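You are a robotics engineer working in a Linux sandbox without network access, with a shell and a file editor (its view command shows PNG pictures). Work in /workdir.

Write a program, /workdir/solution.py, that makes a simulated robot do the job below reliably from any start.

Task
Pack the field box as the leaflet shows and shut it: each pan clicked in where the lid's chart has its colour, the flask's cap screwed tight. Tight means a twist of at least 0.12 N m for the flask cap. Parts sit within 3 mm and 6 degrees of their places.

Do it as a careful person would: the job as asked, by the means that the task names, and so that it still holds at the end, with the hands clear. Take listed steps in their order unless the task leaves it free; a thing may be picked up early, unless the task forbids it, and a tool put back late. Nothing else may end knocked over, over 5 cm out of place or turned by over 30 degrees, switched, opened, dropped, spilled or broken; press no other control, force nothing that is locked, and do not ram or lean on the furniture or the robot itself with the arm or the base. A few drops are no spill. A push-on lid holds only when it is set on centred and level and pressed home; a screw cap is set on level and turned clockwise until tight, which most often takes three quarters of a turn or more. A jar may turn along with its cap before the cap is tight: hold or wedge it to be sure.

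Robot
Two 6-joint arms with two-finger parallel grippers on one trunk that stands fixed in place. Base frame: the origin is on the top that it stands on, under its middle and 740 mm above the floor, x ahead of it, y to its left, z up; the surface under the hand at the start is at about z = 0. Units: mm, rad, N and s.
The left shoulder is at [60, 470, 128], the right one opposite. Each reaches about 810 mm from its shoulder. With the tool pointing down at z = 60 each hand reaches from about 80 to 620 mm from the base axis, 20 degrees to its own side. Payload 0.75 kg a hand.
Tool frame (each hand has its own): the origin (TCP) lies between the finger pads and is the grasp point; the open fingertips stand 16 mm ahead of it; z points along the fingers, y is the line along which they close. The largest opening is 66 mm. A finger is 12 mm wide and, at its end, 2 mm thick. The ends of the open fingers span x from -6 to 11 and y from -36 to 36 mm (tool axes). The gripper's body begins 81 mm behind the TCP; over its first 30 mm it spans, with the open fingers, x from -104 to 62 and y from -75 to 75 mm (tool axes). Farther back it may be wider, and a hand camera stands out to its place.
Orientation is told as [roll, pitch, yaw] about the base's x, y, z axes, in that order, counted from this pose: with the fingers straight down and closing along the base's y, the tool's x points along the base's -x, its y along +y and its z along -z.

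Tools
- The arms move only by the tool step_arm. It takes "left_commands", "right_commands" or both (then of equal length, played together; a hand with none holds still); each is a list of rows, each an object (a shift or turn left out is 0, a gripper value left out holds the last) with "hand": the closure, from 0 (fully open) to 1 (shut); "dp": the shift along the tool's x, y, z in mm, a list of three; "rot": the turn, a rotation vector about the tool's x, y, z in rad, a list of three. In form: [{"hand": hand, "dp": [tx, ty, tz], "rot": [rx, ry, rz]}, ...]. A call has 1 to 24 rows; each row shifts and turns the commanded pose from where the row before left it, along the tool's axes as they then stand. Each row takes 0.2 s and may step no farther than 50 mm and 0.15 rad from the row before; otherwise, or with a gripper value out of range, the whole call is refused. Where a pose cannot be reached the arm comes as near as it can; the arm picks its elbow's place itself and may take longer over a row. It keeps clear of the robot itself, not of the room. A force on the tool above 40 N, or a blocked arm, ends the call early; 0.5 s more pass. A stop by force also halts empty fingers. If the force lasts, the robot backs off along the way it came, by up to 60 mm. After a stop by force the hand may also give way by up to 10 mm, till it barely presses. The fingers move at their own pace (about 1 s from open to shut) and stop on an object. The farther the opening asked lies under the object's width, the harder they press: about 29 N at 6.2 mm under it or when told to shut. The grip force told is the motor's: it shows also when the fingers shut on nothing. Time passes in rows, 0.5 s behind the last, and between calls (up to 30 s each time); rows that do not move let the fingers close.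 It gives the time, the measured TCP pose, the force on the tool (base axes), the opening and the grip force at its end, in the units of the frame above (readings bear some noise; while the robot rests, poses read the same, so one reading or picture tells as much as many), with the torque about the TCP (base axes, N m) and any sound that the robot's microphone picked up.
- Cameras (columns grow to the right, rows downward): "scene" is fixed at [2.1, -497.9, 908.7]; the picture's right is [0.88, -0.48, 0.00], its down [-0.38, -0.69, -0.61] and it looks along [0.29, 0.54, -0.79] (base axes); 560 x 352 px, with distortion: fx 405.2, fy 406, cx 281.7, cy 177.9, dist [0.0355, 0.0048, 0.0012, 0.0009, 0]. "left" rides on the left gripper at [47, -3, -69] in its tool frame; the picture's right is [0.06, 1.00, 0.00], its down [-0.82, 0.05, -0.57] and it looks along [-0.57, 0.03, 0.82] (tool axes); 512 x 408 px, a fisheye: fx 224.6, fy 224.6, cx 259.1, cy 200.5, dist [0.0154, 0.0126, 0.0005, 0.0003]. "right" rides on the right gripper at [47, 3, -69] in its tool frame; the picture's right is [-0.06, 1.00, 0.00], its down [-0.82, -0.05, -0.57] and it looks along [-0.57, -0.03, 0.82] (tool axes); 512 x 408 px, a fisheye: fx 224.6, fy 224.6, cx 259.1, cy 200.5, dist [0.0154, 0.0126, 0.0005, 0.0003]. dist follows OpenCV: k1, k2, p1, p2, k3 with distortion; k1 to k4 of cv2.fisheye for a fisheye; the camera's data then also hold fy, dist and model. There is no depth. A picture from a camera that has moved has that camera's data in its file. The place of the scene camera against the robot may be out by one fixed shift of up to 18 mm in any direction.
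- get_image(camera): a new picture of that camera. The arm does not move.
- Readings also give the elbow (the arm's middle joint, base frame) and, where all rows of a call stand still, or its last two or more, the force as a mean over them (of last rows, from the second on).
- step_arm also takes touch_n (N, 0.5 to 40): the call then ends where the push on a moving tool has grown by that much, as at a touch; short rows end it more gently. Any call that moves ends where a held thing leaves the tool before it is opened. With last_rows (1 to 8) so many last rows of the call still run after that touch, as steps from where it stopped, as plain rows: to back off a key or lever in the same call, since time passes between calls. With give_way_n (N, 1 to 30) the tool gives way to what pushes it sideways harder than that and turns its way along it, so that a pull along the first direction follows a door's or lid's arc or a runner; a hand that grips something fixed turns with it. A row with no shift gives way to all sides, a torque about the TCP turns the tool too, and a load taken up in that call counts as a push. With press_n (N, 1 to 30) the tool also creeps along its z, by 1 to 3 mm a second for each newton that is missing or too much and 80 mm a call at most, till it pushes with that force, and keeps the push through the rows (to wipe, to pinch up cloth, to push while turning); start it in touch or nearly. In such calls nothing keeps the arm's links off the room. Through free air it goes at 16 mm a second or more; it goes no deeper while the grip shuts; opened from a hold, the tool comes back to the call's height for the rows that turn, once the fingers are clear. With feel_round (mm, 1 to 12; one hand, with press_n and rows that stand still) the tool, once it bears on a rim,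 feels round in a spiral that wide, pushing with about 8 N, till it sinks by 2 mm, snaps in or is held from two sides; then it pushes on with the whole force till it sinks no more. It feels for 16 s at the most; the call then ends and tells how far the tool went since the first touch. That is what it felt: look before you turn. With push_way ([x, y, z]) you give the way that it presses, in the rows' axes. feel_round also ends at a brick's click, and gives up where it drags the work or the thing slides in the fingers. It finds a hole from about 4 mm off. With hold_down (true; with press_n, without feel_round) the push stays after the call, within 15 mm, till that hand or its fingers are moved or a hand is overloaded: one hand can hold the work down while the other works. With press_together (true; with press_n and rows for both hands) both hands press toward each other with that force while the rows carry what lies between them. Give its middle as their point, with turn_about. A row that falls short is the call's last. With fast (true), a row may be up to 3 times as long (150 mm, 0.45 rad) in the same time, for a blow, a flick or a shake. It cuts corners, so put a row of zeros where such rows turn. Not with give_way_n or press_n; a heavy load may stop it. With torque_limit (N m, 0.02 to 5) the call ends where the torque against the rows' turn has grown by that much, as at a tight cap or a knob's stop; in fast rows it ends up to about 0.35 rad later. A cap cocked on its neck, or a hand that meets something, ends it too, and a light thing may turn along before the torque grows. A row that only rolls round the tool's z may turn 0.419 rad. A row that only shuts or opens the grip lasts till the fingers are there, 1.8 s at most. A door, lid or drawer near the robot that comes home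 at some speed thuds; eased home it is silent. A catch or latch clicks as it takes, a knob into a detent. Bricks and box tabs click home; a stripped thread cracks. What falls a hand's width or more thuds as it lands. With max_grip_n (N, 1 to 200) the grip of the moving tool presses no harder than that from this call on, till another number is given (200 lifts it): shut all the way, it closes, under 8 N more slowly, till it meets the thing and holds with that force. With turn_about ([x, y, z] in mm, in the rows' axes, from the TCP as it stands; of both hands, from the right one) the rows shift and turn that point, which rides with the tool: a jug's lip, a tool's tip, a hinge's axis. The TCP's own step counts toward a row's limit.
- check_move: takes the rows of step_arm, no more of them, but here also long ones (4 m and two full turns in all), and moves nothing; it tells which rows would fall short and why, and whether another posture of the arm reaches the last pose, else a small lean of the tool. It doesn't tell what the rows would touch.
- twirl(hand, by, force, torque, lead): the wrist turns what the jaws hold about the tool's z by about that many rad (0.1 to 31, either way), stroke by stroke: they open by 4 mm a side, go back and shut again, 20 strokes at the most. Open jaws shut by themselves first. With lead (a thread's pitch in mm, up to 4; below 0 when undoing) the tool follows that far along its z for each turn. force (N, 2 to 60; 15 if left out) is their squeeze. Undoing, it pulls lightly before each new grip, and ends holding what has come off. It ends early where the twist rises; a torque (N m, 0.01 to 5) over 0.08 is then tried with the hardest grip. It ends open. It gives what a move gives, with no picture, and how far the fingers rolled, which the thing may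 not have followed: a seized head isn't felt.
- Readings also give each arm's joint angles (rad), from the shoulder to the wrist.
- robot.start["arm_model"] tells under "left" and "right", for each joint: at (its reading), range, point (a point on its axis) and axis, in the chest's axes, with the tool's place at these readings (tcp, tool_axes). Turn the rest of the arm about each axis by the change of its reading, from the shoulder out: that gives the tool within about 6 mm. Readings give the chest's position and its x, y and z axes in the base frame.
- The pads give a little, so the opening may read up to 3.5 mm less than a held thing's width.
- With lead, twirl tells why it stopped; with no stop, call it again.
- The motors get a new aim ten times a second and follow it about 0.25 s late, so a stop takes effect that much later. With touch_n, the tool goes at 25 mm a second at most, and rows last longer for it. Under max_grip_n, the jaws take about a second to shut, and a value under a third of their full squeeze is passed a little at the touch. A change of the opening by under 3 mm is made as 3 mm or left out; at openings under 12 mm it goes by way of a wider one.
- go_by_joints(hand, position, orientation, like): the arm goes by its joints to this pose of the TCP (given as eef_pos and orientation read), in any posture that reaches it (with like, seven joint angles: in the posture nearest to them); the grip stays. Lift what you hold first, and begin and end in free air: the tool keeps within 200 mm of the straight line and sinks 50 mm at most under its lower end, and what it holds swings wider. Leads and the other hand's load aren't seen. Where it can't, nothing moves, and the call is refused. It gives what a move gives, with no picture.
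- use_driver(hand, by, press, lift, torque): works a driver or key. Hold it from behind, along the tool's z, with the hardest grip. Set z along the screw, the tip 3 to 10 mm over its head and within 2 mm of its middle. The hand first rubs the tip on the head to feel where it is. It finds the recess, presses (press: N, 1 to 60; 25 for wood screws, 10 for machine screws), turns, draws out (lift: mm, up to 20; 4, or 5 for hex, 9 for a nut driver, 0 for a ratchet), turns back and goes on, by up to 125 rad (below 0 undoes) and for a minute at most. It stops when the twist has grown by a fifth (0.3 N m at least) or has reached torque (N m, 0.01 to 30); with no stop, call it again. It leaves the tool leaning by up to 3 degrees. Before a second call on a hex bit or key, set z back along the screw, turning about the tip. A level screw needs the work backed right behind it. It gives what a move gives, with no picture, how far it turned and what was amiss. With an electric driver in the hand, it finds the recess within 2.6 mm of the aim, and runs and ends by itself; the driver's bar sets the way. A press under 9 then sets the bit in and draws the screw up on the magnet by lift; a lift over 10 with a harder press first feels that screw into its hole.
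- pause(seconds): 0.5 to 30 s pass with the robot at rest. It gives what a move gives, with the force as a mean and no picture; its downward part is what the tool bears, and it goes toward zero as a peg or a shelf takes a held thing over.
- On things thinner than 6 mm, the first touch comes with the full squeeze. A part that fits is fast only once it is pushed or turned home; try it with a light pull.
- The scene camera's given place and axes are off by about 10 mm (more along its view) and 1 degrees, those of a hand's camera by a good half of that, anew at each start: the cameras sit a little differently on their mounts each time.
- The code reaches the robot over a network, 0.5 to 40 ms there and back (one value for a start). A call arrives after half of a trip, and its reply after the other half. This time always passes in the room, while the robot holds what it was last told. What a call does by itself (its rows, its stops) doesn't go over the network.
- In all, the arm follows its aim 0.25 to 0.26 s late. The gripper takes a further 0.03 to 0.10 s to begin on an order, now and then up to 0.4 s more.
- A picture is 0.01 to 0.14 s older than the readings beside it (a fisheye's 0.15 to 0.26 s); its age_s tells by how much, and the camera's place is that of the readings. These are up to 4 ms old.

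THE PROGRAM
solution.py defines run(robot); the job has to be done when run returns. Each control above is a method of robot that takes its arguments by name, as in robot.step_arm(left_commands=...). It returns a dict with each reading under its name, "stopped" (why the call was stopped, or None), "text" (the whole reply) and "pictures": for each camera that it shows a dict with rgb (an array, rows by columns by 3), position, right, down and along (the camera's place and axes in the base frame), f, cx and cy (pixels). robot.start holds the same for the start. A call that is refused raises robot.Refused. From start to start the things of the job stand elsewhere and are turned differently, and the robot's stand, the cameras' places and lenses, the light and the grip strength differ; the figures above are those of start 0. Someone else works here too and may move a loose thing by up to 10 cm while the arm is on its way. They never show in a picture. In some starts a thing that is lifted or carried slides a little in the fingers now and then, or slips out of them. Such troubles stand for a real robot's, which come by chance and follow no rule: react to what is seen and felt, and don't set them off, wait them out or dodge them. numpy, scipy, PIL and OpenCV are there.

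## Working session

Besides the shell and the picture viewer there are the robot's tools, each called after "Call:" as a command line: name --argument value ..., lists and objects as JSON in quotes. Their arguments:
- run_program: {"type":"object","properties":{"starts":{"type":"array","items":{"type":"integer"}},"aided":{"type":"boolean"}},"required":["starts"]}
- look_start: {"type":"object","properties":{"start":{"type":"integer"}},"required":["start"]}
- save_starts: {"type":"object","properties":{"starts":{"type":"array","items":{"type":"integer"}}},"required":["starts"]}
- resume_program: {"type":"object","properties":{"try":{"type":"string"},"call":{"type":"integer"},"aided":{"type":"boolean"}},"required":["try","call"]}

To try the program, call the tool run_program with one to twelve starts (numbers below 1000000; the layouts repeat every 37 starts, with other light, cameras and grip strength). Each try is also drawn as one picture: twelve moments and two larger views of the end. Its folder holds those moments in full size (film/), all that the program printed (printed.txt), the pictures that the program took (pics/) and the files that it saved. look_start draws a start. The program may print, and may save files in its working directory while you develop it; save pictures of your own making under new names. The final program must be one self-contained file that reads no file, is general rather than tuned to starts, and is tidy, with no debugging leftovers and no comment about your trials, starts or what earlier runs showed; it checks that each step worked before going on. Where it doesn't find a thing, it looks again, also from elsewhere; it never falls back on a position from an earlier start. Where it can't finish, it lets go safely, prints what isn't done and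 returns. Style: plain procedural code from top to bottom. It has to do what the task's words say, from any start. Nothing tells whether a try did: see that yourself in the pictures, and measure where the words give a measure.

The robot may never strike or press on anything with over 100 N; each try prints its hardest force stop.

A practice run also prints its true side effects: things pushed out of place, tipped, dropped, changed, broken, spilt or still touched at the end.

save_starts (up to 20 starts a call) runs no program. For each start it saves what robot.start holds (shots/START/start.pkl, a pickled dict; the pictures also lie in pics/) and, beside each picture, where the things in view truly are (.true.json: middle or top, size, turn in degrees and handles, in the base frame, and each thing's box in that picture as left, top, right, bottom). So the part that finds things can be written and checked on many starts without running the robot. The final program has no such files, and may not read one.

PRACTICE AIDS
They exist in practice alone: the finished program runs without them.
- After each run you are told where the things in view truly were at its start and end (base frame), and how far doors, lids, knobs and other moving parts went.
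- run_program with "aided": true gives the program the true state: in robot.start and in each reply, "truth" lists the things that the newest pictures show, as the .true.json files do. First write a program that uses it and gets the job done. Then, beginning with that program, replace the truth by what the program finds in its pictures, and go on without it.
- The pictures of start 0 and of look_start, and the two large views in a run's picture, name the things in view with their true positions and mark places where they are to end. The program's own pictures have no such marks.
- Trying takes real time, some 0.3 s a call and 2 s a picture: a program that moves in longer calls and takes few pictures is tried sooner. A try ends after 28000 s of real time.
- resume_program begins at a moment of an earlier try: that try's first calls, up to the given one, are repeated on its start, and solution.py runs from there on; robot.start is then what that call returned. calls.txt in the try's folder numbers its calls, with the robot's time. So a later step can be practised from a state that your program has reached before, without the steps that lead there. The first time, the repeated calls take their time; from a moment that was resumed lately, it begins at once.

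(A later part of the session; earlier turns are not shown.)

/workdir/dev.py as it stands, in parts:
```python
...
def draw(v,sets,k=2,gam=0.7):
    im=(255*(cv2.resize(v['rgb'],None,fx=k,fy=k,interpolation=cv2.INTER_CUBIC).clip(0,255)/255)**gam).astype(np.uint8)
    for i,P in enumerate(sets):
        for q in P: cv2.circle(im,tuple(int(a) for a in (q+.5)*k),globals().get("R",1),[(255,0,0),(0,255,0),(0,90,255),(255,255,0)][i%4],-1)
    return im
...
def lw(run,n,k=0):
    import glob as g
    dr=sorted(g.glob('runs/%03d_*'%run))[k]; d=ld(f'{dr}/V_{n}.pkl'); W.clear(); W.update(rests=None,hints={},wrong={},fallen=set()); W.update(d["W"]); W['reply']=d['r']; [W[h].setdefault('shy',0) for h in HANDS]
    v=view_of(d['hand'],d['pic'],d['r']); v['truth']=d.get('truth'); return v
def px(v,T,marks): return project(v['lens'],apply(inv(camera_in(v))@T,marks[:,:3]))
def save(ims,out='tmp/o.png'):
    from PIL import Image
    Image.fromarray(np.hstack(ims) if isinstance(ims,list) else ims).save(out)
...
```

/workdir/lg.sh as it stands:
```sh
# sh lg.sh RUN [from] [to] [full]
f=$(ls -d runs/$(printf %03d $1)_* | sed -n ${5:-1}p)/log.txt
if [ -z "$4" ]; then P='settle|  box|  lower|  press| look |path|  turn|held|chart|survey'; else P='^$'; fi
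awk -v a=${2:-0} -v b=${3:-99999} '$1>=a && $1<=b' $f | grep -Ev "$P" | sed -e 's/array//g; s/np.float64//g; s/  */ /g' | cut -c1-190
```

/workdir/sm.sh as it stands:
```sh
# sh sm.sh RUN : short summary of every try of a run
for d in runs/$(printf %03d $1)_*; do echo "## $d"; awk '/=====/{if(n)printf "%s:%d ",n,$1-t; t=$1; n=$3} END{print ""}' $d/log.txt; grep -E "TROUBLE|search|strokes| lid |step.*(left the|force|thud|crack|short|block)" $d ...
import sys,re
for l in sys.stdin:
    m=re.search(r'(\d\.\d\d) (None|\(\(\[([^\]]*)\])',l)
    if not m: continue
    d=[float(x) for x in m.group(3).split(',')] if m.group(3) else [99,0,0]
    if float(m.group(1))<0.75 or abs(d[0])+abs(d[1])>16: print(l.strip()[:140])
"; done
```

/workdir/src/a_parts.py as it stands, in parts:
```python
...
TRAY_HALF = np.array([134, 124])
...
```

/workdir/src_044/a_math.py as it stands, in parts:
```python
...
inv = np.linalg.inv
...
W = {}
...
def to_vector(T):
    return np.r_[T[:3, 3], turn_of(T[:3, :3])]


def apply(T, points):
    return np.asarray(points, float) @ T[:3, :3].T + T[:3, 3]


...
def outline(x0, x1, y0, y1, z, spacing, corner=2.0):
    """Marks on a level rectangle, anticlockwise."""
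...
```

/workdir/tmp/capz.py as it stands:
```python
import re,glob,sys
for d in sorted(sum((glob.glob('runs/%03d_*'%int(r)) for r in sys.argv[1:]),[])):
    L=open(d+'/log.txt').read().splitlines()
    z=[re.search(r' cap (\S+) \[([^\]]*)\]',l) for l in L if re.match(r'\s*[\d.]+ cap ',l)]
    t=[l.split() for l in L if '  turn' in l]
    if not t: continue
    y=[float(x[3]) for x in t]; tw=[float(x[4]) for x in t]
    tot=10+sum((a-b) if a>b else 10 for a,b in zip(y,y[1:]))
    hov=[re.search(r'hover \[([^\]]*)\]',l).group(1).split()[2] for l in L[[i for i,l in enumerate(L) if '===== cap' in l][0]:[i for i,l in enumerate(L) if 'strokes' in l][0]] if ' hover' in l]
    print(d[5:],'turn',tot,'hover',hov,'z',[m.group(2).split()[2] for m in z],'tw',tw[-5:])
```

```bash
cd /workdir; sh sm.sh 45; python3 tmp/capz.py 45; python3 tmp/sagfit2.py 45 | grep j2
```

```text
## runs/045_start10
lemon:64 tangerine:37 vermilion:31 opera:34 mauve:37 azure:33 lagoon:33 leaf:30 earth:28 black:84 flask:42 cap:208 sponge:48 tube:124 brush:46 eraser:43 insert:73 
 392.0 TROUBLE black pan the fingers did not get round the black pan
 584.5 strokes ((5.624250512314138), 'right', (0.0)) [440. 430. 420. 410. 400. 390. 380. 370. 360. 350. 340.]
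 765.0 TROUBLE tube no arm can take the tube to its place
 840.9 search tube 0.97 [417.73 220.56 4.02 0. 0. -0.75] ([425.0, 220.0, 12.0], -84.0, 5, [3.0, 21.0], ([-184.43, -147.53, 12. ]))
 999.8 step [] stopped in row 3 (right hand): the held thing left the tool; the commanded pose is now the measured one
 999.8 TROUBLE insert the insert slipped out of the fingers
1007.9 search insert 0.98 [ 304.71 -205.35 4.23 0. 0. 78.42] ([311.0, -206.0, 10.0], -101.0, 0, [4.0, 15.0], ([-26.53, 264.22, 10. ]))
1100.7 lid 1.68 ['heard: click']
## runs/045_start18
lemon:1107 tangerine:404 vermilion:736 opera:863 mauve:712 azure:673 lagoon:796 leaf:235 earth:1169 black:57 flask:50 cap:206 sponge:49 tube:606 brush:376 eraser:1320 insert:368 
 89.2 search earth brown pan 0.98 [438.8 437.69 3.89 0. 0. 2.11] ([434.0, 444.0, 11.0], -87.0, 0, [4.0, 17.0], ([-228.34, -317.78, 11. ]))
 108.5 TROUBLE lemon pan the left arm did not get where it should: None
 117.5 TROUBLE lemon pan the lemon pan slipped out of the fingers
 157.3 TROUBLE lemon pan the left arm did not get where it should: None
 302.8 search lemon pan 0.60 None ([379.0, 147.0, 34.0], 9.0, 172, [25.0, 43.0], ([-107.94, -40.76, 34. ]))
 302.8 TROUBLE lemon pan the lemon pan was not found
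 451.4 search lemon pan 0.60 None ([379.0, 147.0, 34.0], 9.0, 172, [25.0, 43.0], ([-107.94, -40.76, 34. ]))
 451.4 TROUBLE lemon pan the lemon pan was not found
 600.5 search lemon pan 0.60 None ([379.0, 147.0, 34.0], 9.0, 172, [25.0, 43.0], ([-107.94, -40.76, 34. ]))
 600.5 TROUBLE lemon pan the lemon pan was not found
 749.9 search lemon pan 0.60 None ([379.0, 147.0, 34.0], 9.0, 172, [25.0, 43.0], ([-107.94, -40.76, 34. ]))
 749.9 TROUBLE lemon pan the lemon pan was not found
 898.5 search lemon pan 0.60 None ([379.0, 147.0, 34.0], 9.0, 172, [25.0, 43.0], ([-107.94, -40.76, 34. ]))
 898.5 TROUBLE lemon pan the lemon pan was not found
1047.1 search lemon pan 0.60 None ([379.0, 147.0, 34.0], 9.0, 172, [25.0, 43.0], ([-107.94, -40.76, 34. ]))
1047.1 TROUBLE lemon pan the lemon pan was not found
1195.3 search lemon pan 0.60 None ([379.0, 147.0, 34.0], 9.0, 172, [25.0, 43.0], ([-107.94, -40.76, 34. ]))
1195.3 TROUBLE lemon pan the lemon pan was not found
1204.2 TROUBLE tangerine pan the tangerine pan is not where it was
1245.7 search tangerine pan 0.81 [423.77 192.74 0.16 0. 0. 37.71] ([412.0, 193.0, 31.0], -54.0, 8, [23.0, 40.0], ([-150.44, -78.16, 31. ]))
1250.4 TROUBLE tangerine pan the tangerine pan is not where it was
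1388.0 search tangerine pan 0.60 None ([412.0, 193.0, 31.0], -54.0, 8, [23.0, 40.0], ([-150.44, -78.16, 31. ]))
1388.0 TROUBLE tangerine pan the tangerine pan was not found
1393.5 search tangerine pan 0.82 [419.85 189.76 0.1 0. 0. 37.25] ([412.0, 193.0, 31.0], -54.0, 8, [23.0, 40.0], ([-150.44, -78.16, 31. ]))
1397.5 TROUBLE tangerine pan the tangerine pan is not where it was
1401.3 search tangerine pan 0.78 [419.77 189.99 0.1 0. 0. 37.78] ([412.0, 193.0, 31.0], -54.0, 8, [23.0, 40.0], ([-150.44, -78.16, 31. ]))
1405.6 TROUBLE tangerine pan the tangerine pan is not where it was
1542.4 search tangerine pan 0.60 None ([412.0, 193.0, 31.0], -54.0, 8, [23.0, 40.0], ([-150.44, -78.16, 31. ]))
1542.4 TROUBLE tangerine pan the tangerine pan was not found
1547.9 search tangerine pan 0.84 [419.82 189.96 0.1 0. 0. 37.25] ([412.0, 193.0, 31.0], -54.0, 8, [23.0, 40.0], ([-150.44, -78.16, 31. ]))
1552.3 TROUBLE tangerine pan the tangerine pan is not where it was
1556.3 search tangerine pan 0.78 [418.92 189.57 0.11 0. 0. 36.9 ] ([412.0, 193.0, 31.0], -54.0, 8, [23.0, 40.0], ([-150.44, -78.16, 31. ]))
1569.9 step [] stopped in row 2 (left hand): the force on the tool passed its limit at 49 N (the readings are from after the stop); the commanded pose
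1571.0 step [] stopped in row 2 (left hand): the force on the tool passed its limit at 46 N (the readings are from after the stop); the commanded pose
1571.0 TROUBLE tangerine pan the fingers did not get round the tangerine pan
1578.7 TROUBLE tangerine pan the tangerine pan is not where it was
1594.4 search tangerine pan 0.81 [428.48 188.97 0.17 0. 0. 38.24] ([417.0, 190.0, 32.0], -53.0, 8, [23.0, 40.0], ([-153.32, -76.8 , 32. ]))
1599.0 TROUBLE tangerine pan the tangerine pan is not where it was
1663.5 TROUBLE vermilion pan the box was not where it was expected
1731.1 TROUBLE vermilion pan the box was not where it was expected
1847.6 TROUBLE vermilion pan the box was not where it was expected
1931.1 TROUBLE vermilion pan the box was not where it was expected
2041.6 TROUBLE vermilion pan the box was not where it was expected
2118.1 TROUBLE vermilion pan the box was not where it was expected
2181.7 TROUBLE vermilion pan the box was not where it was expected
2256.2 TROUBLE vermilion pan the box was not where it was expected
2318.4 TROUBLE vermilion pan the box was lost from sight
2348.1 TROUBLE opera pan the opera pan is not where it was
2352.0 search opera pan 1.00 [442.32 284.19 4.2 0. 0. 25.92] ([436.0, 293.0, 22.0], -65.0, 8, [14.0, 31.0], ([-193.32, -173.6 , 22. ]))
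2406.2 TROUBLE opera pan the box was lost from sight
2455.7 TROUBLE opera pan the box was lost from sight
2544.9 TROUBLE opera pan the box was not where it was expected
2690.5 TROUBLE opera pan the box was not where it was expected
2826.3 TROUBLE opera pan the box was not where it was expected
2959.3 TROUBLE opera pan the box was not where it was expected
3086.9 TROUBLE opera pan the box was not where it was expected
3181.6 TROUBLE opera pan the box was not where it was expected
3210.8 TROUBLE mauve pan the mauve pan is not where it was
3233.5 search mauve pan 1.00 [356.57 245.76 4.11 0. 0. 34.6 ] ([353.0, 253.0, 16.0], -55.0, 9, [8.0, 25.0], ([-106.67, -150.87, 16. ]))
3393.1 TROUBLE mauve pan the mauve pan did not click in
3458.9 TROUBLE mauve pan the mauve pan did not click in
3638.3 TROUBLE mauve pan the mauve pan does not go into its place
3738.3 TROUBLE mauve pan the box was not where it was expected
3813.7 TROUBLE mauve pan the box was lost from sight
3928.7 TROUBLE azure pan the azure pan is not where it was
4071.0 search azure pan 0.67 [479.03 140.53 0.05 0. 0. 31.88] ([460.0, 140.0, 40.0], -63.0, 8, [32.0, 48.0], ([-183.04, -19.32, 40. ]))
4093.1 TROUBLE azure pan the azure pan is not where it was
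4247.3 search azure pan 0.61 [481.72 133.54 0.03 0. 0. 33.6 ] ([460.0, 140.0, 40.0], -63.0, 8, [32.0, 48.0], ([-183.04, -19.32, 40. ]))
4258.2 TROUBLE azure pan the azure pan is not where it was
4410.6 search azure pan 0.60 None ([460.0, 140.0, 40.0], -63.0, 8, [32.0, 48.0], ([-183.04, -19.32, 40. ]))
4410.6 TROUBLE azure pan the azure pan was not found
4561.3 search azure pan 0.67 [473.36 134.58 0.02 0. 0. 27.24] ([460.0, 140.0, 40.0], -63.0, 8, [32.0, 48.0], ([-183.04, -19.32, 40. ]))
4584.5 TROUBLE azure pan the azure pan is not where it was
4590.5 TROUBLE lagoon pan the lagoon pan is not where it was
4598.2 search lagoon pan 0.94 [210.89 309.21 -0.07 0. 0. 149.79] ([204.0, 313.0, 7.0], 61.0, 0, [0.0, 13.0], ([ 27.48, -245.47, 7. ]))
4680.4 TROUBLE lagoon pan the box was not where it was expected
4787.9 TROUBLE lagoon pan the box was not where it was expected
4873.5 TROUBLE lagoon pan the box was not where it was expected
4964.4 TROUBLE lagoon pan the box was not where it was expected
5048.9 TROUBLE lagoon pan the box was not where it was expected
5131.2 TROUBLE lagoon pan the box was not where it was expected
5216.3 TROUBLE lagoon pan the box was lost from sight
5292.9 TROUBLE lagoon pan the box was not where it was expected
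5365.9 TROUBLE lagoon pan the box was not where it was expected
5386.6 TROUBLE leaf green pan the leaf green pan is not where it was
5390.9 search leaf green pan 0.77 [395.58 210.09 0.15 0. 0. 45.65] ([387.0, 225.0, 24.0], -42.0, 8, [16.0, 33.0], ([-131.03, -118.56, 24. ]))
5401.4 TROUBLE leaf green pan the fingers did not get round the leaf green pan
5424.3 TROUBLE leaf green pan the fingers did not get round the leaf green pan
5445.4 TROUBLE leaf green pan the fingers did not get round the leaf green pan
5462.7 TROUBLE leaf green pan the leaf green pan is not where it was
5603.6 search leaf green pan 0.60 None ([387.0, 225.0, 24.0], -42.0, 8, [16.0, 33.0], ([-131.03, -118.56, 24. ]))
5603.6 TROUBLE leaf green pan the leaf green pan was not found
5609.1 search leaf green pan 0.98 [393.24 221.25 0.19 0. 0. 47.77] ([387.0, 225.0, 24.0], -42.0, 8, [16.0, 33.0], ([-131.03, -118.56, 24. ]))
5626.4 TROUBLE earth brown pan the earth brown pan is not where it was
5638.8 search earth brown pan 0.98 [410. 312.36 4.14 0. 0. 37.53] ([403.0, 320.0, 14.0], -52.0, 8, [5.0, 22.0], ([-167.99, -207.53, 14. ]))
5648.9 TROUBLE earth brown pan the fingers did not get round the earth brown pan
5711.0 step [] stopped in row 2 (left hand): the force on the tool passed its limit at 44 N (the readings are from after the stop); the commanded pose
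5864.6 TROUBLE earth brown pan the earth brown pan does not go into its place
5883.1 TROUBLE earth brown pan the earth brown pan is not where it was
5888.3 search earth brown pan 0.81 [201.04 183.55 0.02 0. 0. 1.97] ([204.0, 189.0, 15.0], -87.0, 40, [-1.0, 30.0], ([ 55.15, -125.63, 15. ]))
6115.6 TROUBLE earth brown pan the earth brown pan does not go into its place
6250.3 step [] stopped in row 2 (left hand): the force on the tool passed its limit at 45 N (the readings are from after the stop); the commanded pose
6276.8 step [] stopped in row 2 (left hand): the force on the tool passed its limit at 45 N (the readings are from after the stop); the commanded pose
6282.1 step [] stopped in row 2 (left hand): the force on the tool passed its limit at 43 N (the readings are from after the stop); the commanded pose
6349.9 TROUBLE earth brown pan the earth brown pan does not go into its place
6577.9 TROUBLE earth brown pan the earth brown pan does not go into its place
6613.1 TROUBLE earth brown pan the earth brown pan is not where it was
6632.9 TROUBLE earth brown pan the left arm did not get where it should: None
6785.9 search earth brown pan 0.60 None ([86.0, 127.0, 11.0], -58.0, 90, [0.0, 22.0], ([186.03, -92.21, 11. ]))
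6785.9 TROUBLE earth brown pan the earth brown pan was not found
6965.3 strokes ((5.2914377415795295), 'right', (0.0)) [480. 470. 460. 450. 440. 430. 420. 410. 400. 390. 380. 370.]
7163.8 TROUBLE tube the tube is not where it was
7170.2 search tube 0.85 [488.42 149.66 0.08 0. 0. 29.4 ] ([473.0, 168.0, 33.0], 118.0, 164, [17.0, 48.0], ([-199.1 , -37.96, 33. ]))
7191.2 step [] stopped in row 2 (left hand): the force on the tool passed its limit at 43 N (the readings are from after the stop); the commanded pose
7192.5 step [] stopped in row 3 (left hand): the force on the tool passed its limit at 44 N (the readings are from after the stop); the commanded pose
7192.5 TROUBLE tube the fingers did not get round the tube
7207.8 TROUBLE tube the tube is not where it was
7434.3 search tube 0.60 None ([481.0, 170.0, 32.0], 115.0, 167, [17.0, 46.0], ([-207.34, -37.97, 32. ]))
7434.3 TROUBLE tube the tube was not found
7442.2 TROUBLE tube the left arm did not get where it should: None
7444.7 search tube 0.87 [492.96 162.85 0. 0. 0. 25.97] ([481.0, 170.0, 32.0], 115.0, 167, [17.0, 46.0], ([-207.34, -37.97, 32. ]))
7456.7 step [] stopped in row 4 (left hand): the force on the tool passed its limit at 40 N (the readings are from after the stop); the commanded pose
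7456.7 TROUBLE tube the tube is not where it was
7462.1 search tube 0.83 [500.66 162.92 0.02 0. 0. 28.04] ([488.0, 170.0, 32.0], 116.0, 165, [17.0, 47.0], ([-214.14, -36.27, 32. ]))
7484.9 TROUBLE tube no arm can take the tube to its place
7497.1 search tube 0.83 [499.41 162.31 -0. 0. 0. 28.51] ([488.0, 170.0, 32.0], 116.0, 165, [17.0, 47.0], ([-214.14, -36.27, 32. ]))
7508.7 TROUBLE tube the tube is not where it was
7748.3 search tube 0.63 [234.99 -70.2 4. 0. 0. 166.09] ([497.0, 170.0, 31.0], 117.0, 165, [17.0, 46.0], ([-222.87, -34.1 , 31. ]))
7748.3 TROUBLE tube no arm can take the tube to its place
8013.1 TROUBLE brush the box was not where it was expected
8055.0 TROUBLE brush the brush is not where it was
8066.7 search brush 0.97 [ 87.69 122.72 0.1 0. 0. -42.46] ([83.0, 127.0, 27.0], -44.0, 38, [-3.0, 56.0], ([189.24, -92.53, 27. ]))
8092.9 TROUBLE brush the brush is not where it was
8098.3 TROUBLE brush there is no free way for the left arm
8108.1 TROUBLE brush there is no free way for the left arm
8118.4 TROUBLE brush there is no free way for the left arm
8127.9 TROUBLE brush there is no free way for the left arm
8146.4 TROUBLE eraser the eraser is not where it was
8290.2 search eraser 0.60 None ([510.0, 198.0, 31.0], 22.0, 9, [22.0, 41.0], ([-242.26, -58.12, 31. ]))
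8290.2 TROUBLE eraser the eraser was not found
8434.5 search eraser 0.60 None ([510.0, 198.0, 31.0], 22.0, 9, [22.0, 41.0], ([-242.26, -58.12, 31. ]))
8434.5 TROUBLE eraser the eraser was not found
8579.6 search eraser 0.60 None ([510.0, 198.0, 31.0], 22.0, 9, [22.0, 41.0], ([-242.26, -58.12, 31. ]))
8579.6 TROUBLE eraser the eraser was not found
8724.4 search eraser 0.60 None ([510.0, 198.0, 31.0], 22.0, 9, [22.0, 41.0], ([-242.26, -58.12, 31. ]))
8724.4 TROUBLE eraser the eraser was not found
8869.6 search eraser 0.60 None ([510.0, 198.0, 31.0], 22.0, 9, [22.0, 41.0], ([-242.26, -58.12, 31. ]))
8869.6 TROUBLE eraser the eraser was not found
9015.1 search eraser 0.60 None ([510.0, 198.0, 31.0], 22.0, 9, [22.0, 41.0], ([-242.26, -58.12, 31. ]))
9015.1 TROUBLE eraser the eraser was not found
9161.4 search eraser 0.60 None ([510.0, 198.0, 31.0], 22.0, 9, [22.0, 41.0], ([-242.26, -58.12, 31. ]))
9161.4 TROUBLE eraser the eraser was not found
9307.7 search eraser 0.60 None ([510.0, 198.0, 31.0], 22.0, 9, [22.0, 41.0], ([-242.26, -58.12, 31. ]))
9307.7 TROUBLE eraser the eraser was not found
9454.0 search eraser 0.60 None ([510.0, 198.0, 31.0], 22.0, 9, [22.0, 41.0], ([-242.26, -58.12, 31. ]))
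9454.0 TROUBLE eraser the eraser was not found
9566.8 TROUBLE insert the insert does not go into its place
9732.5 TROUBLE insert the insert does not go into its place
1250.4 seen tangerine pan 0.59 (([ -5.51, -15.98, -0.31]), (0.0)) ([412.0, 193.0, 31.0], -54.0, 8, [23.0, 40.0], ([-150.44, -78.16, 31. ]))
1250.4 seen tangerine pan 0.59 (([ -5.51, -15.98, -0.31]), (0.0)) ([412.0, 193.0, 31.0], -54.0, 8, [23.0, 40.0], ([-150.44, -78.16, 31. ]))
1397.5 seen tangerine pan 0.51 (([-2.44, -2.2 , -0.19]), (0.0)) ([412.0, 193.0, 31.0], -54.0, 8, [23.0, 40.0], ([-150.44, -78.16, 31. ]))
1397.5 seen tangerine pan 0.51 (([-2.44, -2.2 , -0.19]), (0.0)) ([412.0, 193.0, 31.0], -54.0, 8, [23.0, 40.0], ([-150.44, -78.16, 31. ]))
1405.6 seen tangerine pan 0.53 (([ 7.19, 4.26, -0.09]), (0.0)) ([412.0, 193.0, 31.0], -54.0, 8, [23.0, 40.0], ([-150.44, -78.16, 31. ]))
1405.6 seen tangerine pan 0.53 (([ 7.19, 4.26, -0.09]), (0.0)) ([412.0, 193.0, 31.0], -54.0, 8, [23.0, 40.0], ([-150.44, -78.16, 31. ]))
1552.3 seen tangerine pan 0.53 (([12.12, 15.43, 0.14]), (0.0)) ([412.0, 193.0, 31.0], -54.0, 8, [23.0, 40.0], ([-150.44, -78.16, 31. ]))
1552.3 seen tangerine pan 0.53 (([12.12, 15.43, 0.14]), (0.0)) ([412.0, 193.0, 31.0], -54.0, 8, [23.0, 40.0], ([-150.44, -78.16, 31. ]))
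1564.0 seen tangerine pan 0.63 (([-12.15, -10.48, 0.18]), (0.0)) ([412.0, 193.0, 31.0], -54.0, 8, [23.0, 40.0], ([-150.44, -78.16, 31. ]))
1578.7 seen tangerine pan 0.53 (([ 4.76, 2.9 , -0.25]), (0.0)) ([417.0, 190.0, 32.0], -53.0, 8, [23.0, 40.0], ([-153.32, -76.8 , 32. ]))
1578.7 seen tangerine pan 0.43 (([10.12, 3.76, 0.86]), (0.0)) ([417.0, 190.0, 32.0], -53.0, 8, [23.0, 40.0], ([-153.32, -76.8 , 32. ]))
1599.0 seen tangerine pan 0.52 (([ 2.05, -5.38, -0.13]), (0.0)) ([417.0, 190.0, 32.0], -53.0, 8, [23.0, 40.0], ([-153.32, -76.8 , 32. ]))
1599.0 seen tangerine pan 0.52 (([ 2.05, -5.38, -0.13]), (0.0)) ([417.0, 190.0, 32.0], -53.0, 8, [23.0, 40.0], ([-153.32, -76.8 , 32. ]))
1605.0 seen vermilion pan 0.85 (([72.79, 20.32, 3.21]), (0.0)) ([272.0, 436.0, 7.0], -5.0, 0, [0.0, 13.0], ([ -62.63, -347.57, 7. ]))
1608.2 seen vermilion pan 0.99 (([22.17, 5.31, -1.42]), (0.0)) ([290.0, 441.0, 7.0], -5.0, 0, [0.0, 13.0], ([ -81.28, -348.72, 7. ]))
1880.3 seen vermilion pan 0.58 (([ 1.62, -0.62, 0.95]), (0.0)) ([120.0, 1.0, 7.0], 1.0, 0, [0.0, 13.0], ([176.49, 46.32, 7. ]))
1880.3 seen vermilion pan 0.58 (([ 1.62, -0.62, 0.95]), (0.0)) ([120.0, 1.0, 7.0], 1.0, 0, [0.0, 13.0], ([176.49, 46.32, 7. ]))
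2070.1 seen vermilion pan 0.55 (([ 2.51, -1.11, 0.85]), (0.0)) ([119.0, 4.0, 7.0], 0.0, 0, [0.0, 13.0], ([176.84, 43.18, 7. ]))
2070.1 seen vermilion pan 0.55 (([ 2.51, -1.11, 0.85]), (0.0)) ([119.0, 4.0, 7.0], 0.0, 0, [0.0, 13.0], ([176.84, 43.18, 7. ]))
3928.7 seen azure pan 0.06 (([0. , 0. , 0.06]), (0.0)) ([460.0, 140.0, 40.0], -63.0, 8, [32.0, 48.0], ([-183.04, -19.32, 40. ]))
4075.3 seen azure pan 0.74 (([ 4.31, -17.54, -1.56]), (0.0)) ([460.0, 140.0, 40.0], -63.0, 8, [32.0, 48.0], ([-183.04, -19.32, 40. ]))
4081.4 seen azure pan 0.64 (([-27.2 , 11.87, 1.89]), (0.0)) ([460.0, 140.0, 40.0], -63.0, 8, [32.0, 48.0], ([-183.04, -19.32, 40. ]))
4093.1 seen azure pan 0.59 (([-1.51, 8.73, -0.41]), (0.0)) ([460.0, 140.0, 40.0], -63.0, 8, [32.0, 48.0], ([-183.04, -19.32, 40. ]))
4093.1 seen azure pan 0.59 (([-1.51, 8.73, -0.41]), (0.0)) ([460.0, 140.0, 40.0], -63.0, 8, [32.0, 48.0], ([-183.04, -19.32, 40. ]))
4252.4 seen azure pan 0.71 (([ 0.4 , -6.77, -4.65]), (0.0)) ([460.0, 140.0, 40.0], -63.0, 8, [32.0, 48.0], ([-183.04, -19.32, 40. ]))
4258.2 seen azure pan 0.42 (([-42.8 , 4.89, 3.88]), (0.0)) ([460.0, 140.0, 40.0], -63.0, 8, [32.0, 48.0], ([-183.04, -19.32, 40. ]))
4258.2 seen azure pan 0.06 (([0. , 0. , 4.61]), (0.0)) ([460.0, 140.0, 40.0], -63.0, 8, [32.0, 48.0], ([-183.04, -19.32, 40. ]))
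4566.3 seen azure pan 0.74 (([10.64, -9.93, -3.13]), (0.0)) ([460.0, 140.0, 40.0], -63.0, 8, [32.0, 48.0], ([-183.04, -19.32, 40. ]))
4571.6 seen azure pan 0.64 (([-29.4 , 10.47, 3.03]), (0.0)) ([460.0, 140.0, 40.0], -63.0, 8, [32.0, 48.0], ([-183.04, -19.32, 40. ]))
4584.5 seen azure pan 0.60 (([-2.6 , 14.61, -0.04]), (0.0)) ([460.0, 140.0, 40.0], -63.0, 8, [32.0, 48.0], ([-183.04, -19.32, 40. ]))
4584.5 seen azure pan 0.60 (([-2.6 , 14.61, -0.04]), (0.0)) ([460.0, 140.0, 40.0], -63.0, 8, [32.0, 48.0], ([-183.04, -19.32, 40. ]))
5395.4 seen leaf green pan 0.75 (([-0.87, 15.56, 8.23]), (0.0)) ([387.0, 225.0, 24.0], -42.0, 8, [16.0, 33.0], ([-131.03, -118.56, 24. ]))
5409.6 seen leaf green pan 0.65 (([ 3.37, -7.41, -8.18]), (0.0)) ([387.0, 225.0, 24.0], -42.0, 8, [16.0, 33.0], ([-131.03, -118.56, 24. ]))
5432.4 seen leaf green pan 0.65 (([ 1.86, -5.21, -9.78]), (0.0)) ([387.0, 225.0, 24.0], -42.0, 8, [16.0, 33.0], ([-131.03, -118.56, 24. ]))
5441.2 seen leaf green pan 0.65 (([-2.63, 4.81, 7.39]), (0.0)) ([387.0, 225.0, 24.0], -42.0, 8, [16.0, 33.0], ([-131.03, -118.56, 24. ]))
5453.4 seen leaf green pan 0.65 (([ 5.39, -6.52, -7.38]), (0.0)) ([387.0, 225.0, 24.0], -42.0, 8, [16.0, 33.0], ([-131.03, -118.56, 24. ]))
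5462.7 seen leaf green pan 0.60 (([-7.71, 3.5 , 4.13]), (0.0)) ([387.0, 225.0, 24.0], -42.0, 8, [16.0, 33.0], ([-131.03, -118.56, 24. ]))
5462.7 seen leaf green pan 0.60 (([-7.71, 3.5 , 4.13]), (0.0)) ([387.0, 225.0, 24.0], -42.0, 8, [16.0, 33.0], ([-131.03, -118.56, 24. ]))
5616.2 seen leaf green pan 0.63 (([ 4.86, -7.56, -0.34]), (0.0)) ([387.0, 225.0, 24.0], -42.0, 8, [16.0, 33.0], ([-131.03, -118.56, 24. ]))
5883.1 seen earth brown pan 0.58 (([-7.67, -2.15, -1.04]), (0.0)) ([204.0, 189.0, 15.0], -87.0, 40, [-1.0, 30.0], ([ 55.15, -125.63, 15. ]))
5883.1 seen earth brown pan 0.58 (([-7.67, -2.15, -1.04]), (0.0)) ([204.0, 189.0, 15.0], -87.0, 40, [-1.0, 30.0], ([ 55.15, -125.63, 15. ]))
5893.0 seen earth brown pan 0.63 (([1.8 , 0.99, 1.52]), (0.0)) ([204.0, 189.0, 15.0], -87.0, 40, [-1.0, 30.0], ([ 55.15, -125.63, 15. ]))
7163.8 seen tube 0.45 (([-63.77, 8.32, 0.04]), (0.0)) ([473.0, 168.0, 33.0], 118.0, 164, [17.0, 48.0], ([-199.1 , -37.96, 33. ]))
7163.8 seen tube 0.44 (([-14.28, 35.14, -0.69]), (0.0)) ([473.0, 168.0, 33.0], 118.0, 164, [17.0, 48.0], ([-199.1 , -37.96, 33. ]))
7184.5 seen tube 0.60 (([ 4.92, 15.89, 3.23]), (0.0)) ([473.0, 168.0, 33.0], 118.0, 164, [17.0, 48.0], ([-199.1 , -37.96, 33. ]))
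7484.9 seen tube 0.60 (([ 7.72, 2.65, -2.27]), (0.0)) ([488.0, 170.0, 32.0], 116.0, 165, [17.0, 47.0], ([-214.14, -36.27, 32. ]))
7781.6 seen brush 0.67 (([ 2.5 , -1.17, -0.48]), (0.0)) ([244.0, -178.0, 18.0], -97.0, 5, [12.0, 23.0], ([106.8 , 242.36, 18. ]))
7830.0 seen brush 0.39 (([ 1.36, 1.36, -0.14]), (0.0)) ([94.0, -116.0, 6.0], 91.0, 16, [-1.0, 12.0], ([237.35, 145.91, 6. ]))
7830.0 seen brush 0.39 (([ 1.36, 1.36, -0.14]), (0.0)) ([94.0, -116.0, 6.0], 91.0, 16, [-1.0, 12.0], ([237.35, 145.91, 6. ]))
7869.8 seen brush 0.65 (([ 0.7 , 1.7 , -0.89]), (0.0)) ([90.0, -88.0, 5.0], 91.0, 13, [-1.0, 12.0], ([234.46, 117.78, 5. ]))
8055.0 seen brush 0.50 (([-4.24, 3.33, 0.55]), (0.0)) ([83.0, 127.0, 27.0], -44.0, 38, [-3.0, 56.0], ([189.24, -92.53, 27. ]))
8055.0 seen brush 0.50 (([-4.24, 3.33, 0.55]), (0.0)) ([83.0, 127.0, 27.0], -44.0, 38, [-3.0, 56.0], ([189.24, -92.53, 27. ]))
8082.5 seen brush 0.21 (([-2.29, 2.13, -0.1 ]), (0.0)) ([83.0, 127.0, 27.0], -44.0, 38, [-3.0, 56.0], ([189.24, -92.53, 27. ]))
8082.5 seen brush 0.21 (([-2.29, 2.13, -0.1 ]), (0.0)) ([83.0, 127.0, 27.0], -44.0, 38, [-3.0, 56.0], ([189.24, -92.53, 27. ]))
8085.6 seen brush 0.75 (([-11.49, -18.68, 0.57]), (0.0)) ([76.0, 109.0, 27.0], -49.0, 39, [3.0, 51.0], ([200.38, -76.76, 27. ]))
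8089.6 seen brush 0.59 (([-0.09, 4.95, -0.38]), (0.0)) ([71.0, 116.0, 25.0], -49.0, 20, [-1.0, 51.0], ([203.54, -84.76, 25. ]))
8089.6 seen brush 0.59 (([-0.09, 4.95, -0.38]), (0.0)) ([71.0, 116.0, 25.0], -49.0, 20, [-1.0, 51.0], ([203.54, -84.76, 25. ]))
8092.9 seen brush 0.56 (([-0.62, 4.63, -0.48]), (0.0)) ([71.0, 116.0, 25.0], -49.0, 20, [-1.0, 51.0], ([203.54, -84.76, 25. ]))
8092.9 seen brush 0.56 (([-0.62, 4.63, -0.48]), (0.0)) ([71.0, 116.0, 25.0], -49.0, 20, [-1.0, 51.0], ([203.54, -84.76, 25. ]))
9761.5 seen insert 0.80 (([-43.8 , -0.34, -0.28]), (0.0)) ([361.0, -144.0, 10.0], -180.0, 0, [4.0, 15.0], ([-17.89, 238.13, 10. ]))
9770.0 seen insert 0.91 (([43.53, 1.12, 0.64]), (0.0)) ([361.0, -144.0, 10.0], -180.0, 0, [4.0, 15.0], ([-17.89, 238.13, 10. ]))
9778.5 seen insert 0.79 (([-43.29, -0.74, -0.15]), (0.0)) ([361.0, -144.0, 10.0], -180.0, 0, [4.0, 15.0], ([-17.89, 238.13, 10. ]))
9787.0 seen insert 0.88 (([43.49, 0.67, 0.05]), (0.0)) ([361.0, -144.0, 10.0], -180.0, 0, [4.0, 15.0], ([-17.89, 238.13, 10. ]))
9796.2 seen insert 0.79 (([-43.6 , -0.83, -0.26]), (0.0)) ([361.0, -144.0, 10.0], -180.0, 0, [4.0, 15.0], ([-17.89, 238.13, 10. ]))
9805.1 seen insert 0.88 (([43.65, 1.09, -0.26]), (0.0)) ([361.0, -144.0, 10.0], -180.0, 0, [4.0, 15.0], ([-17.89, 238.13, 10. ]))
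9813.0 seen insert 0.80 (([-43.64, -1.1 , 0.16]), (0.0)) ([361.0, -144.0, 10.0], -180.0, 0, [4.0, 15.0], ([-17.89, 238.13, 10. ]))
9821.5 seen insert 0.91 (([43.2 , 1.1 , 0.54]), (0.0)) ([361.0, -144.0, 10.0], -180.0, 0, [4.0, 15.0], ([-17.89, 238.13, 10. ]))
## runs/045_start23
lemon:53 tangerine:27 vermilion:59 opera:42 mauve:34 azure:33 lagoon:33 leaf:32 earth:39 black:27 flask:57 cap:179 sponge:31 tube:45 brush:45 eraser:38 insert:34 
 517.4 strokes ((5.487387871658734), 'right', (0.17453292519943295)) [190. 180. 170. 160. 150. 140. 130. 120. 110. 100. 90. 80.]
 895.0 lid -0.11 ['heard: click']
## runs/045_start3
lemon:66 tangerine:42 vermilion:42 opera:39 mauve:40 azure:42 lagoon:55 leaf:39 earth:38 black:42 flask:40 cap:192 sponge:36 tube:47 brush:37 eraser:44 insert:48 
 616.2 strokes ((5.396641211906492), 'left', (0.0)) [270. 260. 250. 240. 230. 220. 210. 200. 190. 180. 170. 160.]
1001.4 lid 2.24 ['heard: click']
## runs/045_start6
lemon:60 tangerine:50 vermilion:30 opera:35 mauve:47 azure:36 lagoon:40 leaf:32 earth:37 black:71 flask:48 cap:183 sponge:28 tube:45 brush:41 eraser:49 insert:38 
 569.5 strokes ((5.489282832359529), 'right', (0.17453292519943295)) [190. 180. 170. 160. 150. 140. 130. 120. 110. 100. 90. 80.]
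 958.9 lid -0.21 ['heard: click']
## runs/045_start8
lemon:63 tangerine:37 vermilion:34 opera:35 mauve:52 azure:36 lagoon:35 leaf:36 earth:34 black:33 flask:60 cap:165 sponge:44 tube:41 brush:38 eraser:43 insert:38 
 534.9 strokes ((5.463517321239467), 'right', (0.0)) [510. 500. 490. 480. 470. 460. 450. 440. 430. 420. 410. 400.]
 905.8 lid 0.34 ['heard: click']
337.3 seen leaf green pan 0.98 (([94.99, 22.39, -2.18]), (0.0)) ([456.0, 396.0, 11.0], -80.0, 0, [4.0, 17.0], ([-319.8 , 171.73, 11. ]))
045_start10 turn 540.0 hover ['12.51', '5.69', '13.6', '6.48', '12.16', '5.28', '13.53', '1.94'] z ['1.15', '0.85', '1.42', '1.41', '1.64', '1.33', '1.54', '1.81'] tw [0.05, 0.07, 0.17, 0.17, 0.21]
045_start18 turn 540.0 hover ['12.44', '1.97'] z ['0.62', '1.44', '1.15', '1.1', '1.26', '1.11', '1.07'] tw [0.05, 0.07, 0.14, 0.15, 0.24]
045_start23 turn 540.0 hover ['12.32', '1.19'] z ['1.64', '1.38', '1.05', '1.1', '1.05', '1.12', '2.19'] tw [0.05, 0.06, 0.16, 0.19, 0.3]
045_start3 turn 540.0 hover ['13.22', '1.84'] z ['1.72', '1.25', '1.13', '1.18', '1.24', '1.37', '1.14'] tw [0.01, 0.06, 0.16, 0.21, 0.23]
045_start6 turn 540.0 hover ['11.93', '1.45'] z ['1.2', '1.18', '1.21', '1.14', '0.87', '0.99', '1.81'] tw [0.11, 0.12, 0.14, 0.21, 0.23]
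045_start8 turn 545.0 hover ['14.77', '1.34'] z ['1.73', '1.44', '1.3', '1.25', '1.21', '1.35', '1.96'] tw [0.11, 0.15, 0.15, 0.22, 0.23]
j2 travel  n1443 sd 13.7  mad 14.8 mean -6.5 s-bias 0.9 dg -14.3 res 12.5 play 13.1 step 30
j2 moveN   n 406 sd 10.9  mad 15.5 mean -9.5 s-bias 5.3 dg -130.8 res 10.2 play 13.3 step 27
j2 move1   n 353 sd 11.3  mad 16.5 mean -7.1 s-bias 14.9 dg -626.0 res 4.6 play 14.1 step 32
j2 nudgeN  n 196 sd 8.0  mad 10.5 mean -8.4 s-bias 3.8 dg -22.0 res 7.9 play 13.7 step 34
j2 nudge1  n 631 sd 11.7  mad 15.5 mean -0.7 s-bias 10.4 dg -538.8 res 8.0 play 14.7 step 15
```

```bash
cd /workdir; ls -d runs/045_*; sh lg.sh 45 0 160 full 2 | grep -v "  box" | cut -c1-170 | tail -n +12 | head -60
```

```text
runs/045_start10
runs/045_start18
runs/045_start23
runs/045_start3
runs/045_start6
runs/045_start8
 17.1 look 4 left [249.07 29.44 209.2 ]
 17.1 box 256 256 [ 0.09 0.5 -0.23 1.31 -0.95 -0.27] ((296.25), (97.5), (3.3597588100890845))
 17.1 path 0 20.00 [20. 20.]
 23.5 look 5 left [352.43 134.01 181.7 ]
 23.5 box 256 259 [-0.2 0.53 1.17 -0.15 -0.8 -0.09] None
 23.5 chart [1. 1. 1. 0. 0. 1. 1. 1. 1. 0.] [0 1 2 3 4 5 6 7 8 9]
 23.5 path 0 20.00 [20. 20.]
 27.8 look 6 left [210.02 103.91 183.79]
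 27.8 box 328 333 [-0.4 -0.22 0.12 1.18 0.42 0.39] None
 27.8 chart [1. 1. 1. 0. 0. 1. 1. 1. 1. 0.] [0 1 2 3 4 5 6 7 8 9]
 27.8 path 0 20.00 [20. 20.]
 30.7 look 7 left [275.4 149.55 184.98]
 30.7 box 269 274 [-0.06 0.64 0.3 -0.06 -0. 0.18] None
 30.7 chart [1. 1. 1. 1. 0. 1. 1. 1. 1. 0.] [0 1 2 3 4 5 6 7 8 9]
 30.7 path 0 20.00 [20. 20.]
 34.2 look 8 left [322.7 157.58 186.78]
 34.2 box 302 309 [-0.5 -0.62 1.26 0.48 -0.44 -0.35] None
 34.2 chart [1. 1. 1. 1. 1. 1. 1. 1. 1. 1.] [0 1 2 3 4 5 6 7 8 9]
 34.2 path 0 20.00 [20. 20.]
 41.5 path 0 20.00 [20. 20.]
 45.8 look 9 right [196.03 28.08 184.9 ]
 45.8 box 253 255 [ 0.27 -0.55 0.01 -0.09 0.69 -0.14] None
 45.8 path 0 4.99 [20. 20.]
 47.5 look 10 right [290.16 -7.55 178.42]
 47.5 box 219 219 [ 0.2 -0.62 0.14 0.23 -0.13 -0.17] None
 47.5 survey [ 0.01 -0.01 0. -0.05 -0.03 -0.01 -0.12 1.31 -0.18 -0.01 0. 0. -0.01 0.03 -0.01 1.08 0.36 0.3 285.55 78.9 3.35] {'lemon pan': (1.0, ([233.07, 282.78, 4.02]))
 47.5 path 0 9.09 [15.51 20. ]
 75.3 path 0 20.00 [20. 20.]
 77.4 look 11 left [218.04 301.38 207.19]
 77.4 path 0 21.38 [20. 20.]
 81.5 look 12 left [216.7 301.46 210.26]
 81.5 path 0 20.00 [20. 20.]
 89.2 look 13 left [370.62 330.24 212.77]
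 89.2 search earth brown pan 0.98 [438.8 437.69 3.89 0. 0. 2.11] ([434.0, 444.0, 11.0], -87.0, 0, [4.0, 17.0], ([-228.34, -317.78, 11. ]))
 89.2 ===== lemon pan
 89.2 plan lemon pan 4.65 4.65 ('left', 12) [3.5 0. 6. 0. 3.14 0. ] None
 92.4 path 0 20.00 [20. 20.]
 95.7 look 14 left [233.4 287.99 58.42]
 95.7 seen lemon pan 1.00 (([2.39, 0.11, 0.18]), (0.0)) ([231.0, 287.0, 11.0], 176.0, 0, [4.0, 17.0], ([ 4.78, -210.47, 11. ]))
 95.7 settle [-2.29 1.61 36.22 0.03 -0.32 -0.85] [ 0.63 2.76 -2.59] [ 3.5 11. 8. ]
 97.0 settle [-0.25 -0.12 -1. 0.15 0.23 0.37] [ 0.66 0.6 -1.94] [3.52 9.65 8.41]
 97.0 settle [-0.25 -0.12 11. 0.15 0.23 0.37] [ 0.66 0.6 -1.94] [3.52 9.65 8.41]
 97.9 settle [ 0.1 0.75 -0.76 0.02 -0.06 0.3 ] [ 0.66 0.42 -3.12] [3.52 9.54 7.67]
 103.4 closed 24.30 33.10
 105.2 path 0 9.32 [20. 20.]
 106.6 look 15 left [299.01 200.55 69.13]
 106.6 path 0 9.29 [20. 20.]
 108.5 TROUBLE lemon pan the left arm did not get where it should: None
 108.5 path 50 1.51 [19.24 20. ]
 108.5 path 50 1.51 [19.24 20. ]
 117.5 TROUBLE lemon pan the lemon pan slipped out of the fingers
 120.5 path 0 20.00 [20. 20.]
 123.4 look 16 left [216.03 67.87 203.29]
 123.4 path 0 20.69 [20. 20.]
 127.5 look 17 left [201.64 60.19 211.75]
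 127.5 path 0 20.00 [20. 20.]
 131.6 look 18 left [188.42 22.93 208.62]
 131.6 path 0 21.36 [20. 20.]
 135.7 look 19 left [190.74 25.47 202.78]
 135.7 path 0 20.00 [20. 20.]
```

View /workdir/runs/045_start18/film.png

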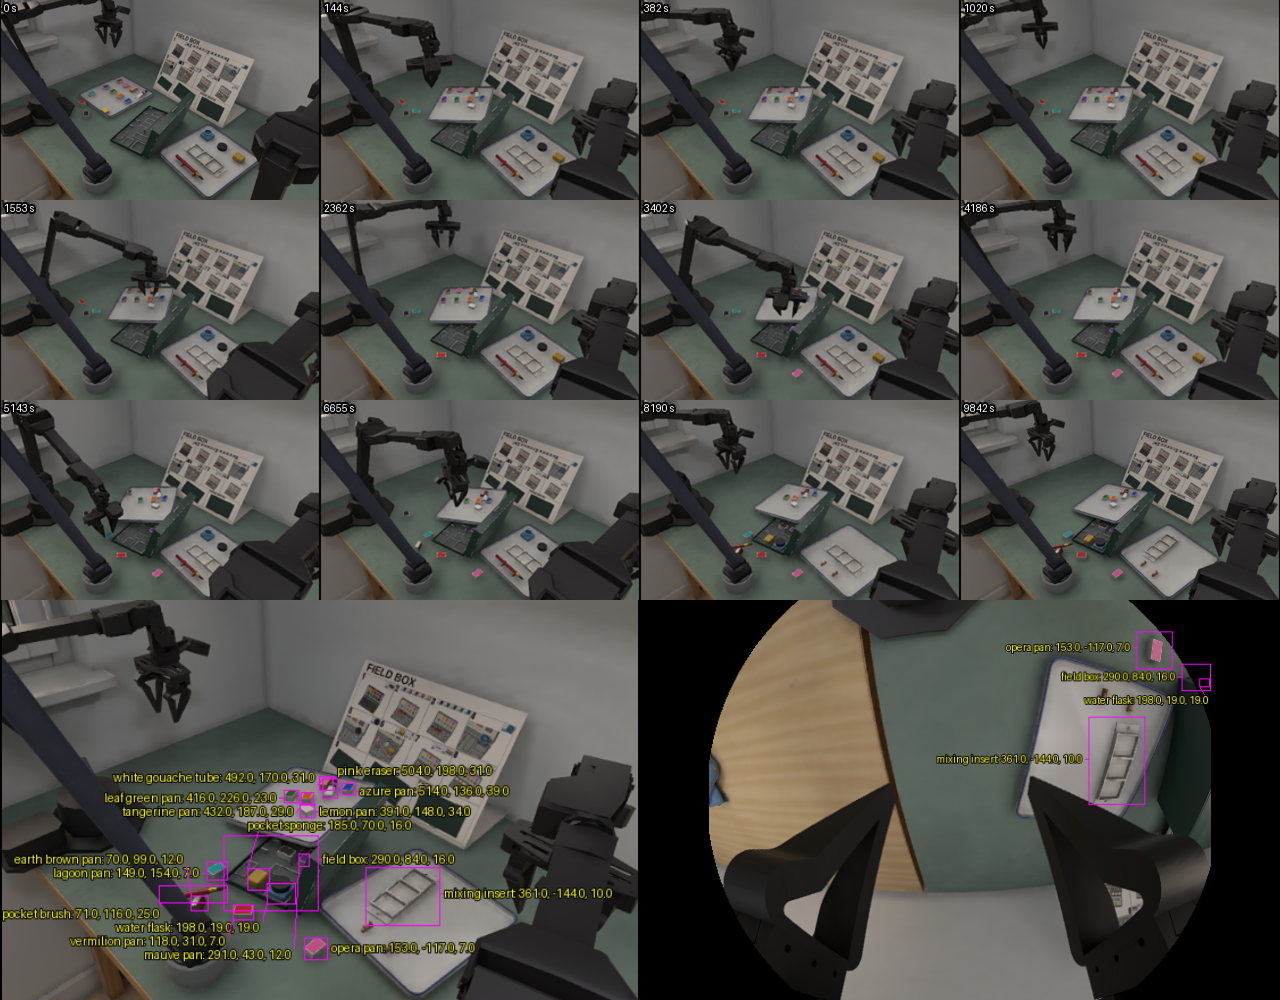

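```bash
cd /workdir; cat > tmp/v.py <<'EOF'
exec(open('dev.py').read())
v=lw(45,14,1)
print([to_vector(T) for T in W['trays']], to_vector(W['loose']['lemon pan']))
x,y=TRAY_HALF
T=W['trays'][0]
im=draw(v,[px(v,T,outline(-x,x,-y,y,12,4)),px(v,T,outline(7-x,x-7,7-y,y-7,12,4))],2)
v2=lw(45,15,1); im2=draw(v2,[],2)
save(np.hstack([im[:,100:924],im2[:,100:924]]))
print(apply(inv(T),[231,287,4]))
EOF
python3 tmp/v.py; grep -h " closed " runs/04[045]_*/log.txt | awk '{printf "%.0f\n",$3}' | sort -n | uniq -c | tr '\n' ';'; grep -n "def save" -A3 dev.py
```

```text
[array([354.57, 355.12,   0.  ,   0.  ,   0.  ,   0.  ]), array([ 334.44, -192.94,    0.  ,    0.  ,    0.  ,   -0.14])] [233.07 282.78   4.02   0.     0.     1.49]
[-123.57  -68.12    4.  ]
      2 9;     15 10;      6 16;      5 17;      2 18;     12 21;      1 22;      2 23;     10 24;      1 28;    164 31;     37 35;     38 36;     14 38;     14 41;     11 51;      5 52;23:def save(ims,out='tmp/o.png'):
24-    from PIL import Image
25-    Image.fromarray(np.hstack(ims) if isinstance(ims,list) else ims).save(out)
26-DEG=[1,1,1,57.3,57.3,57.3]
```

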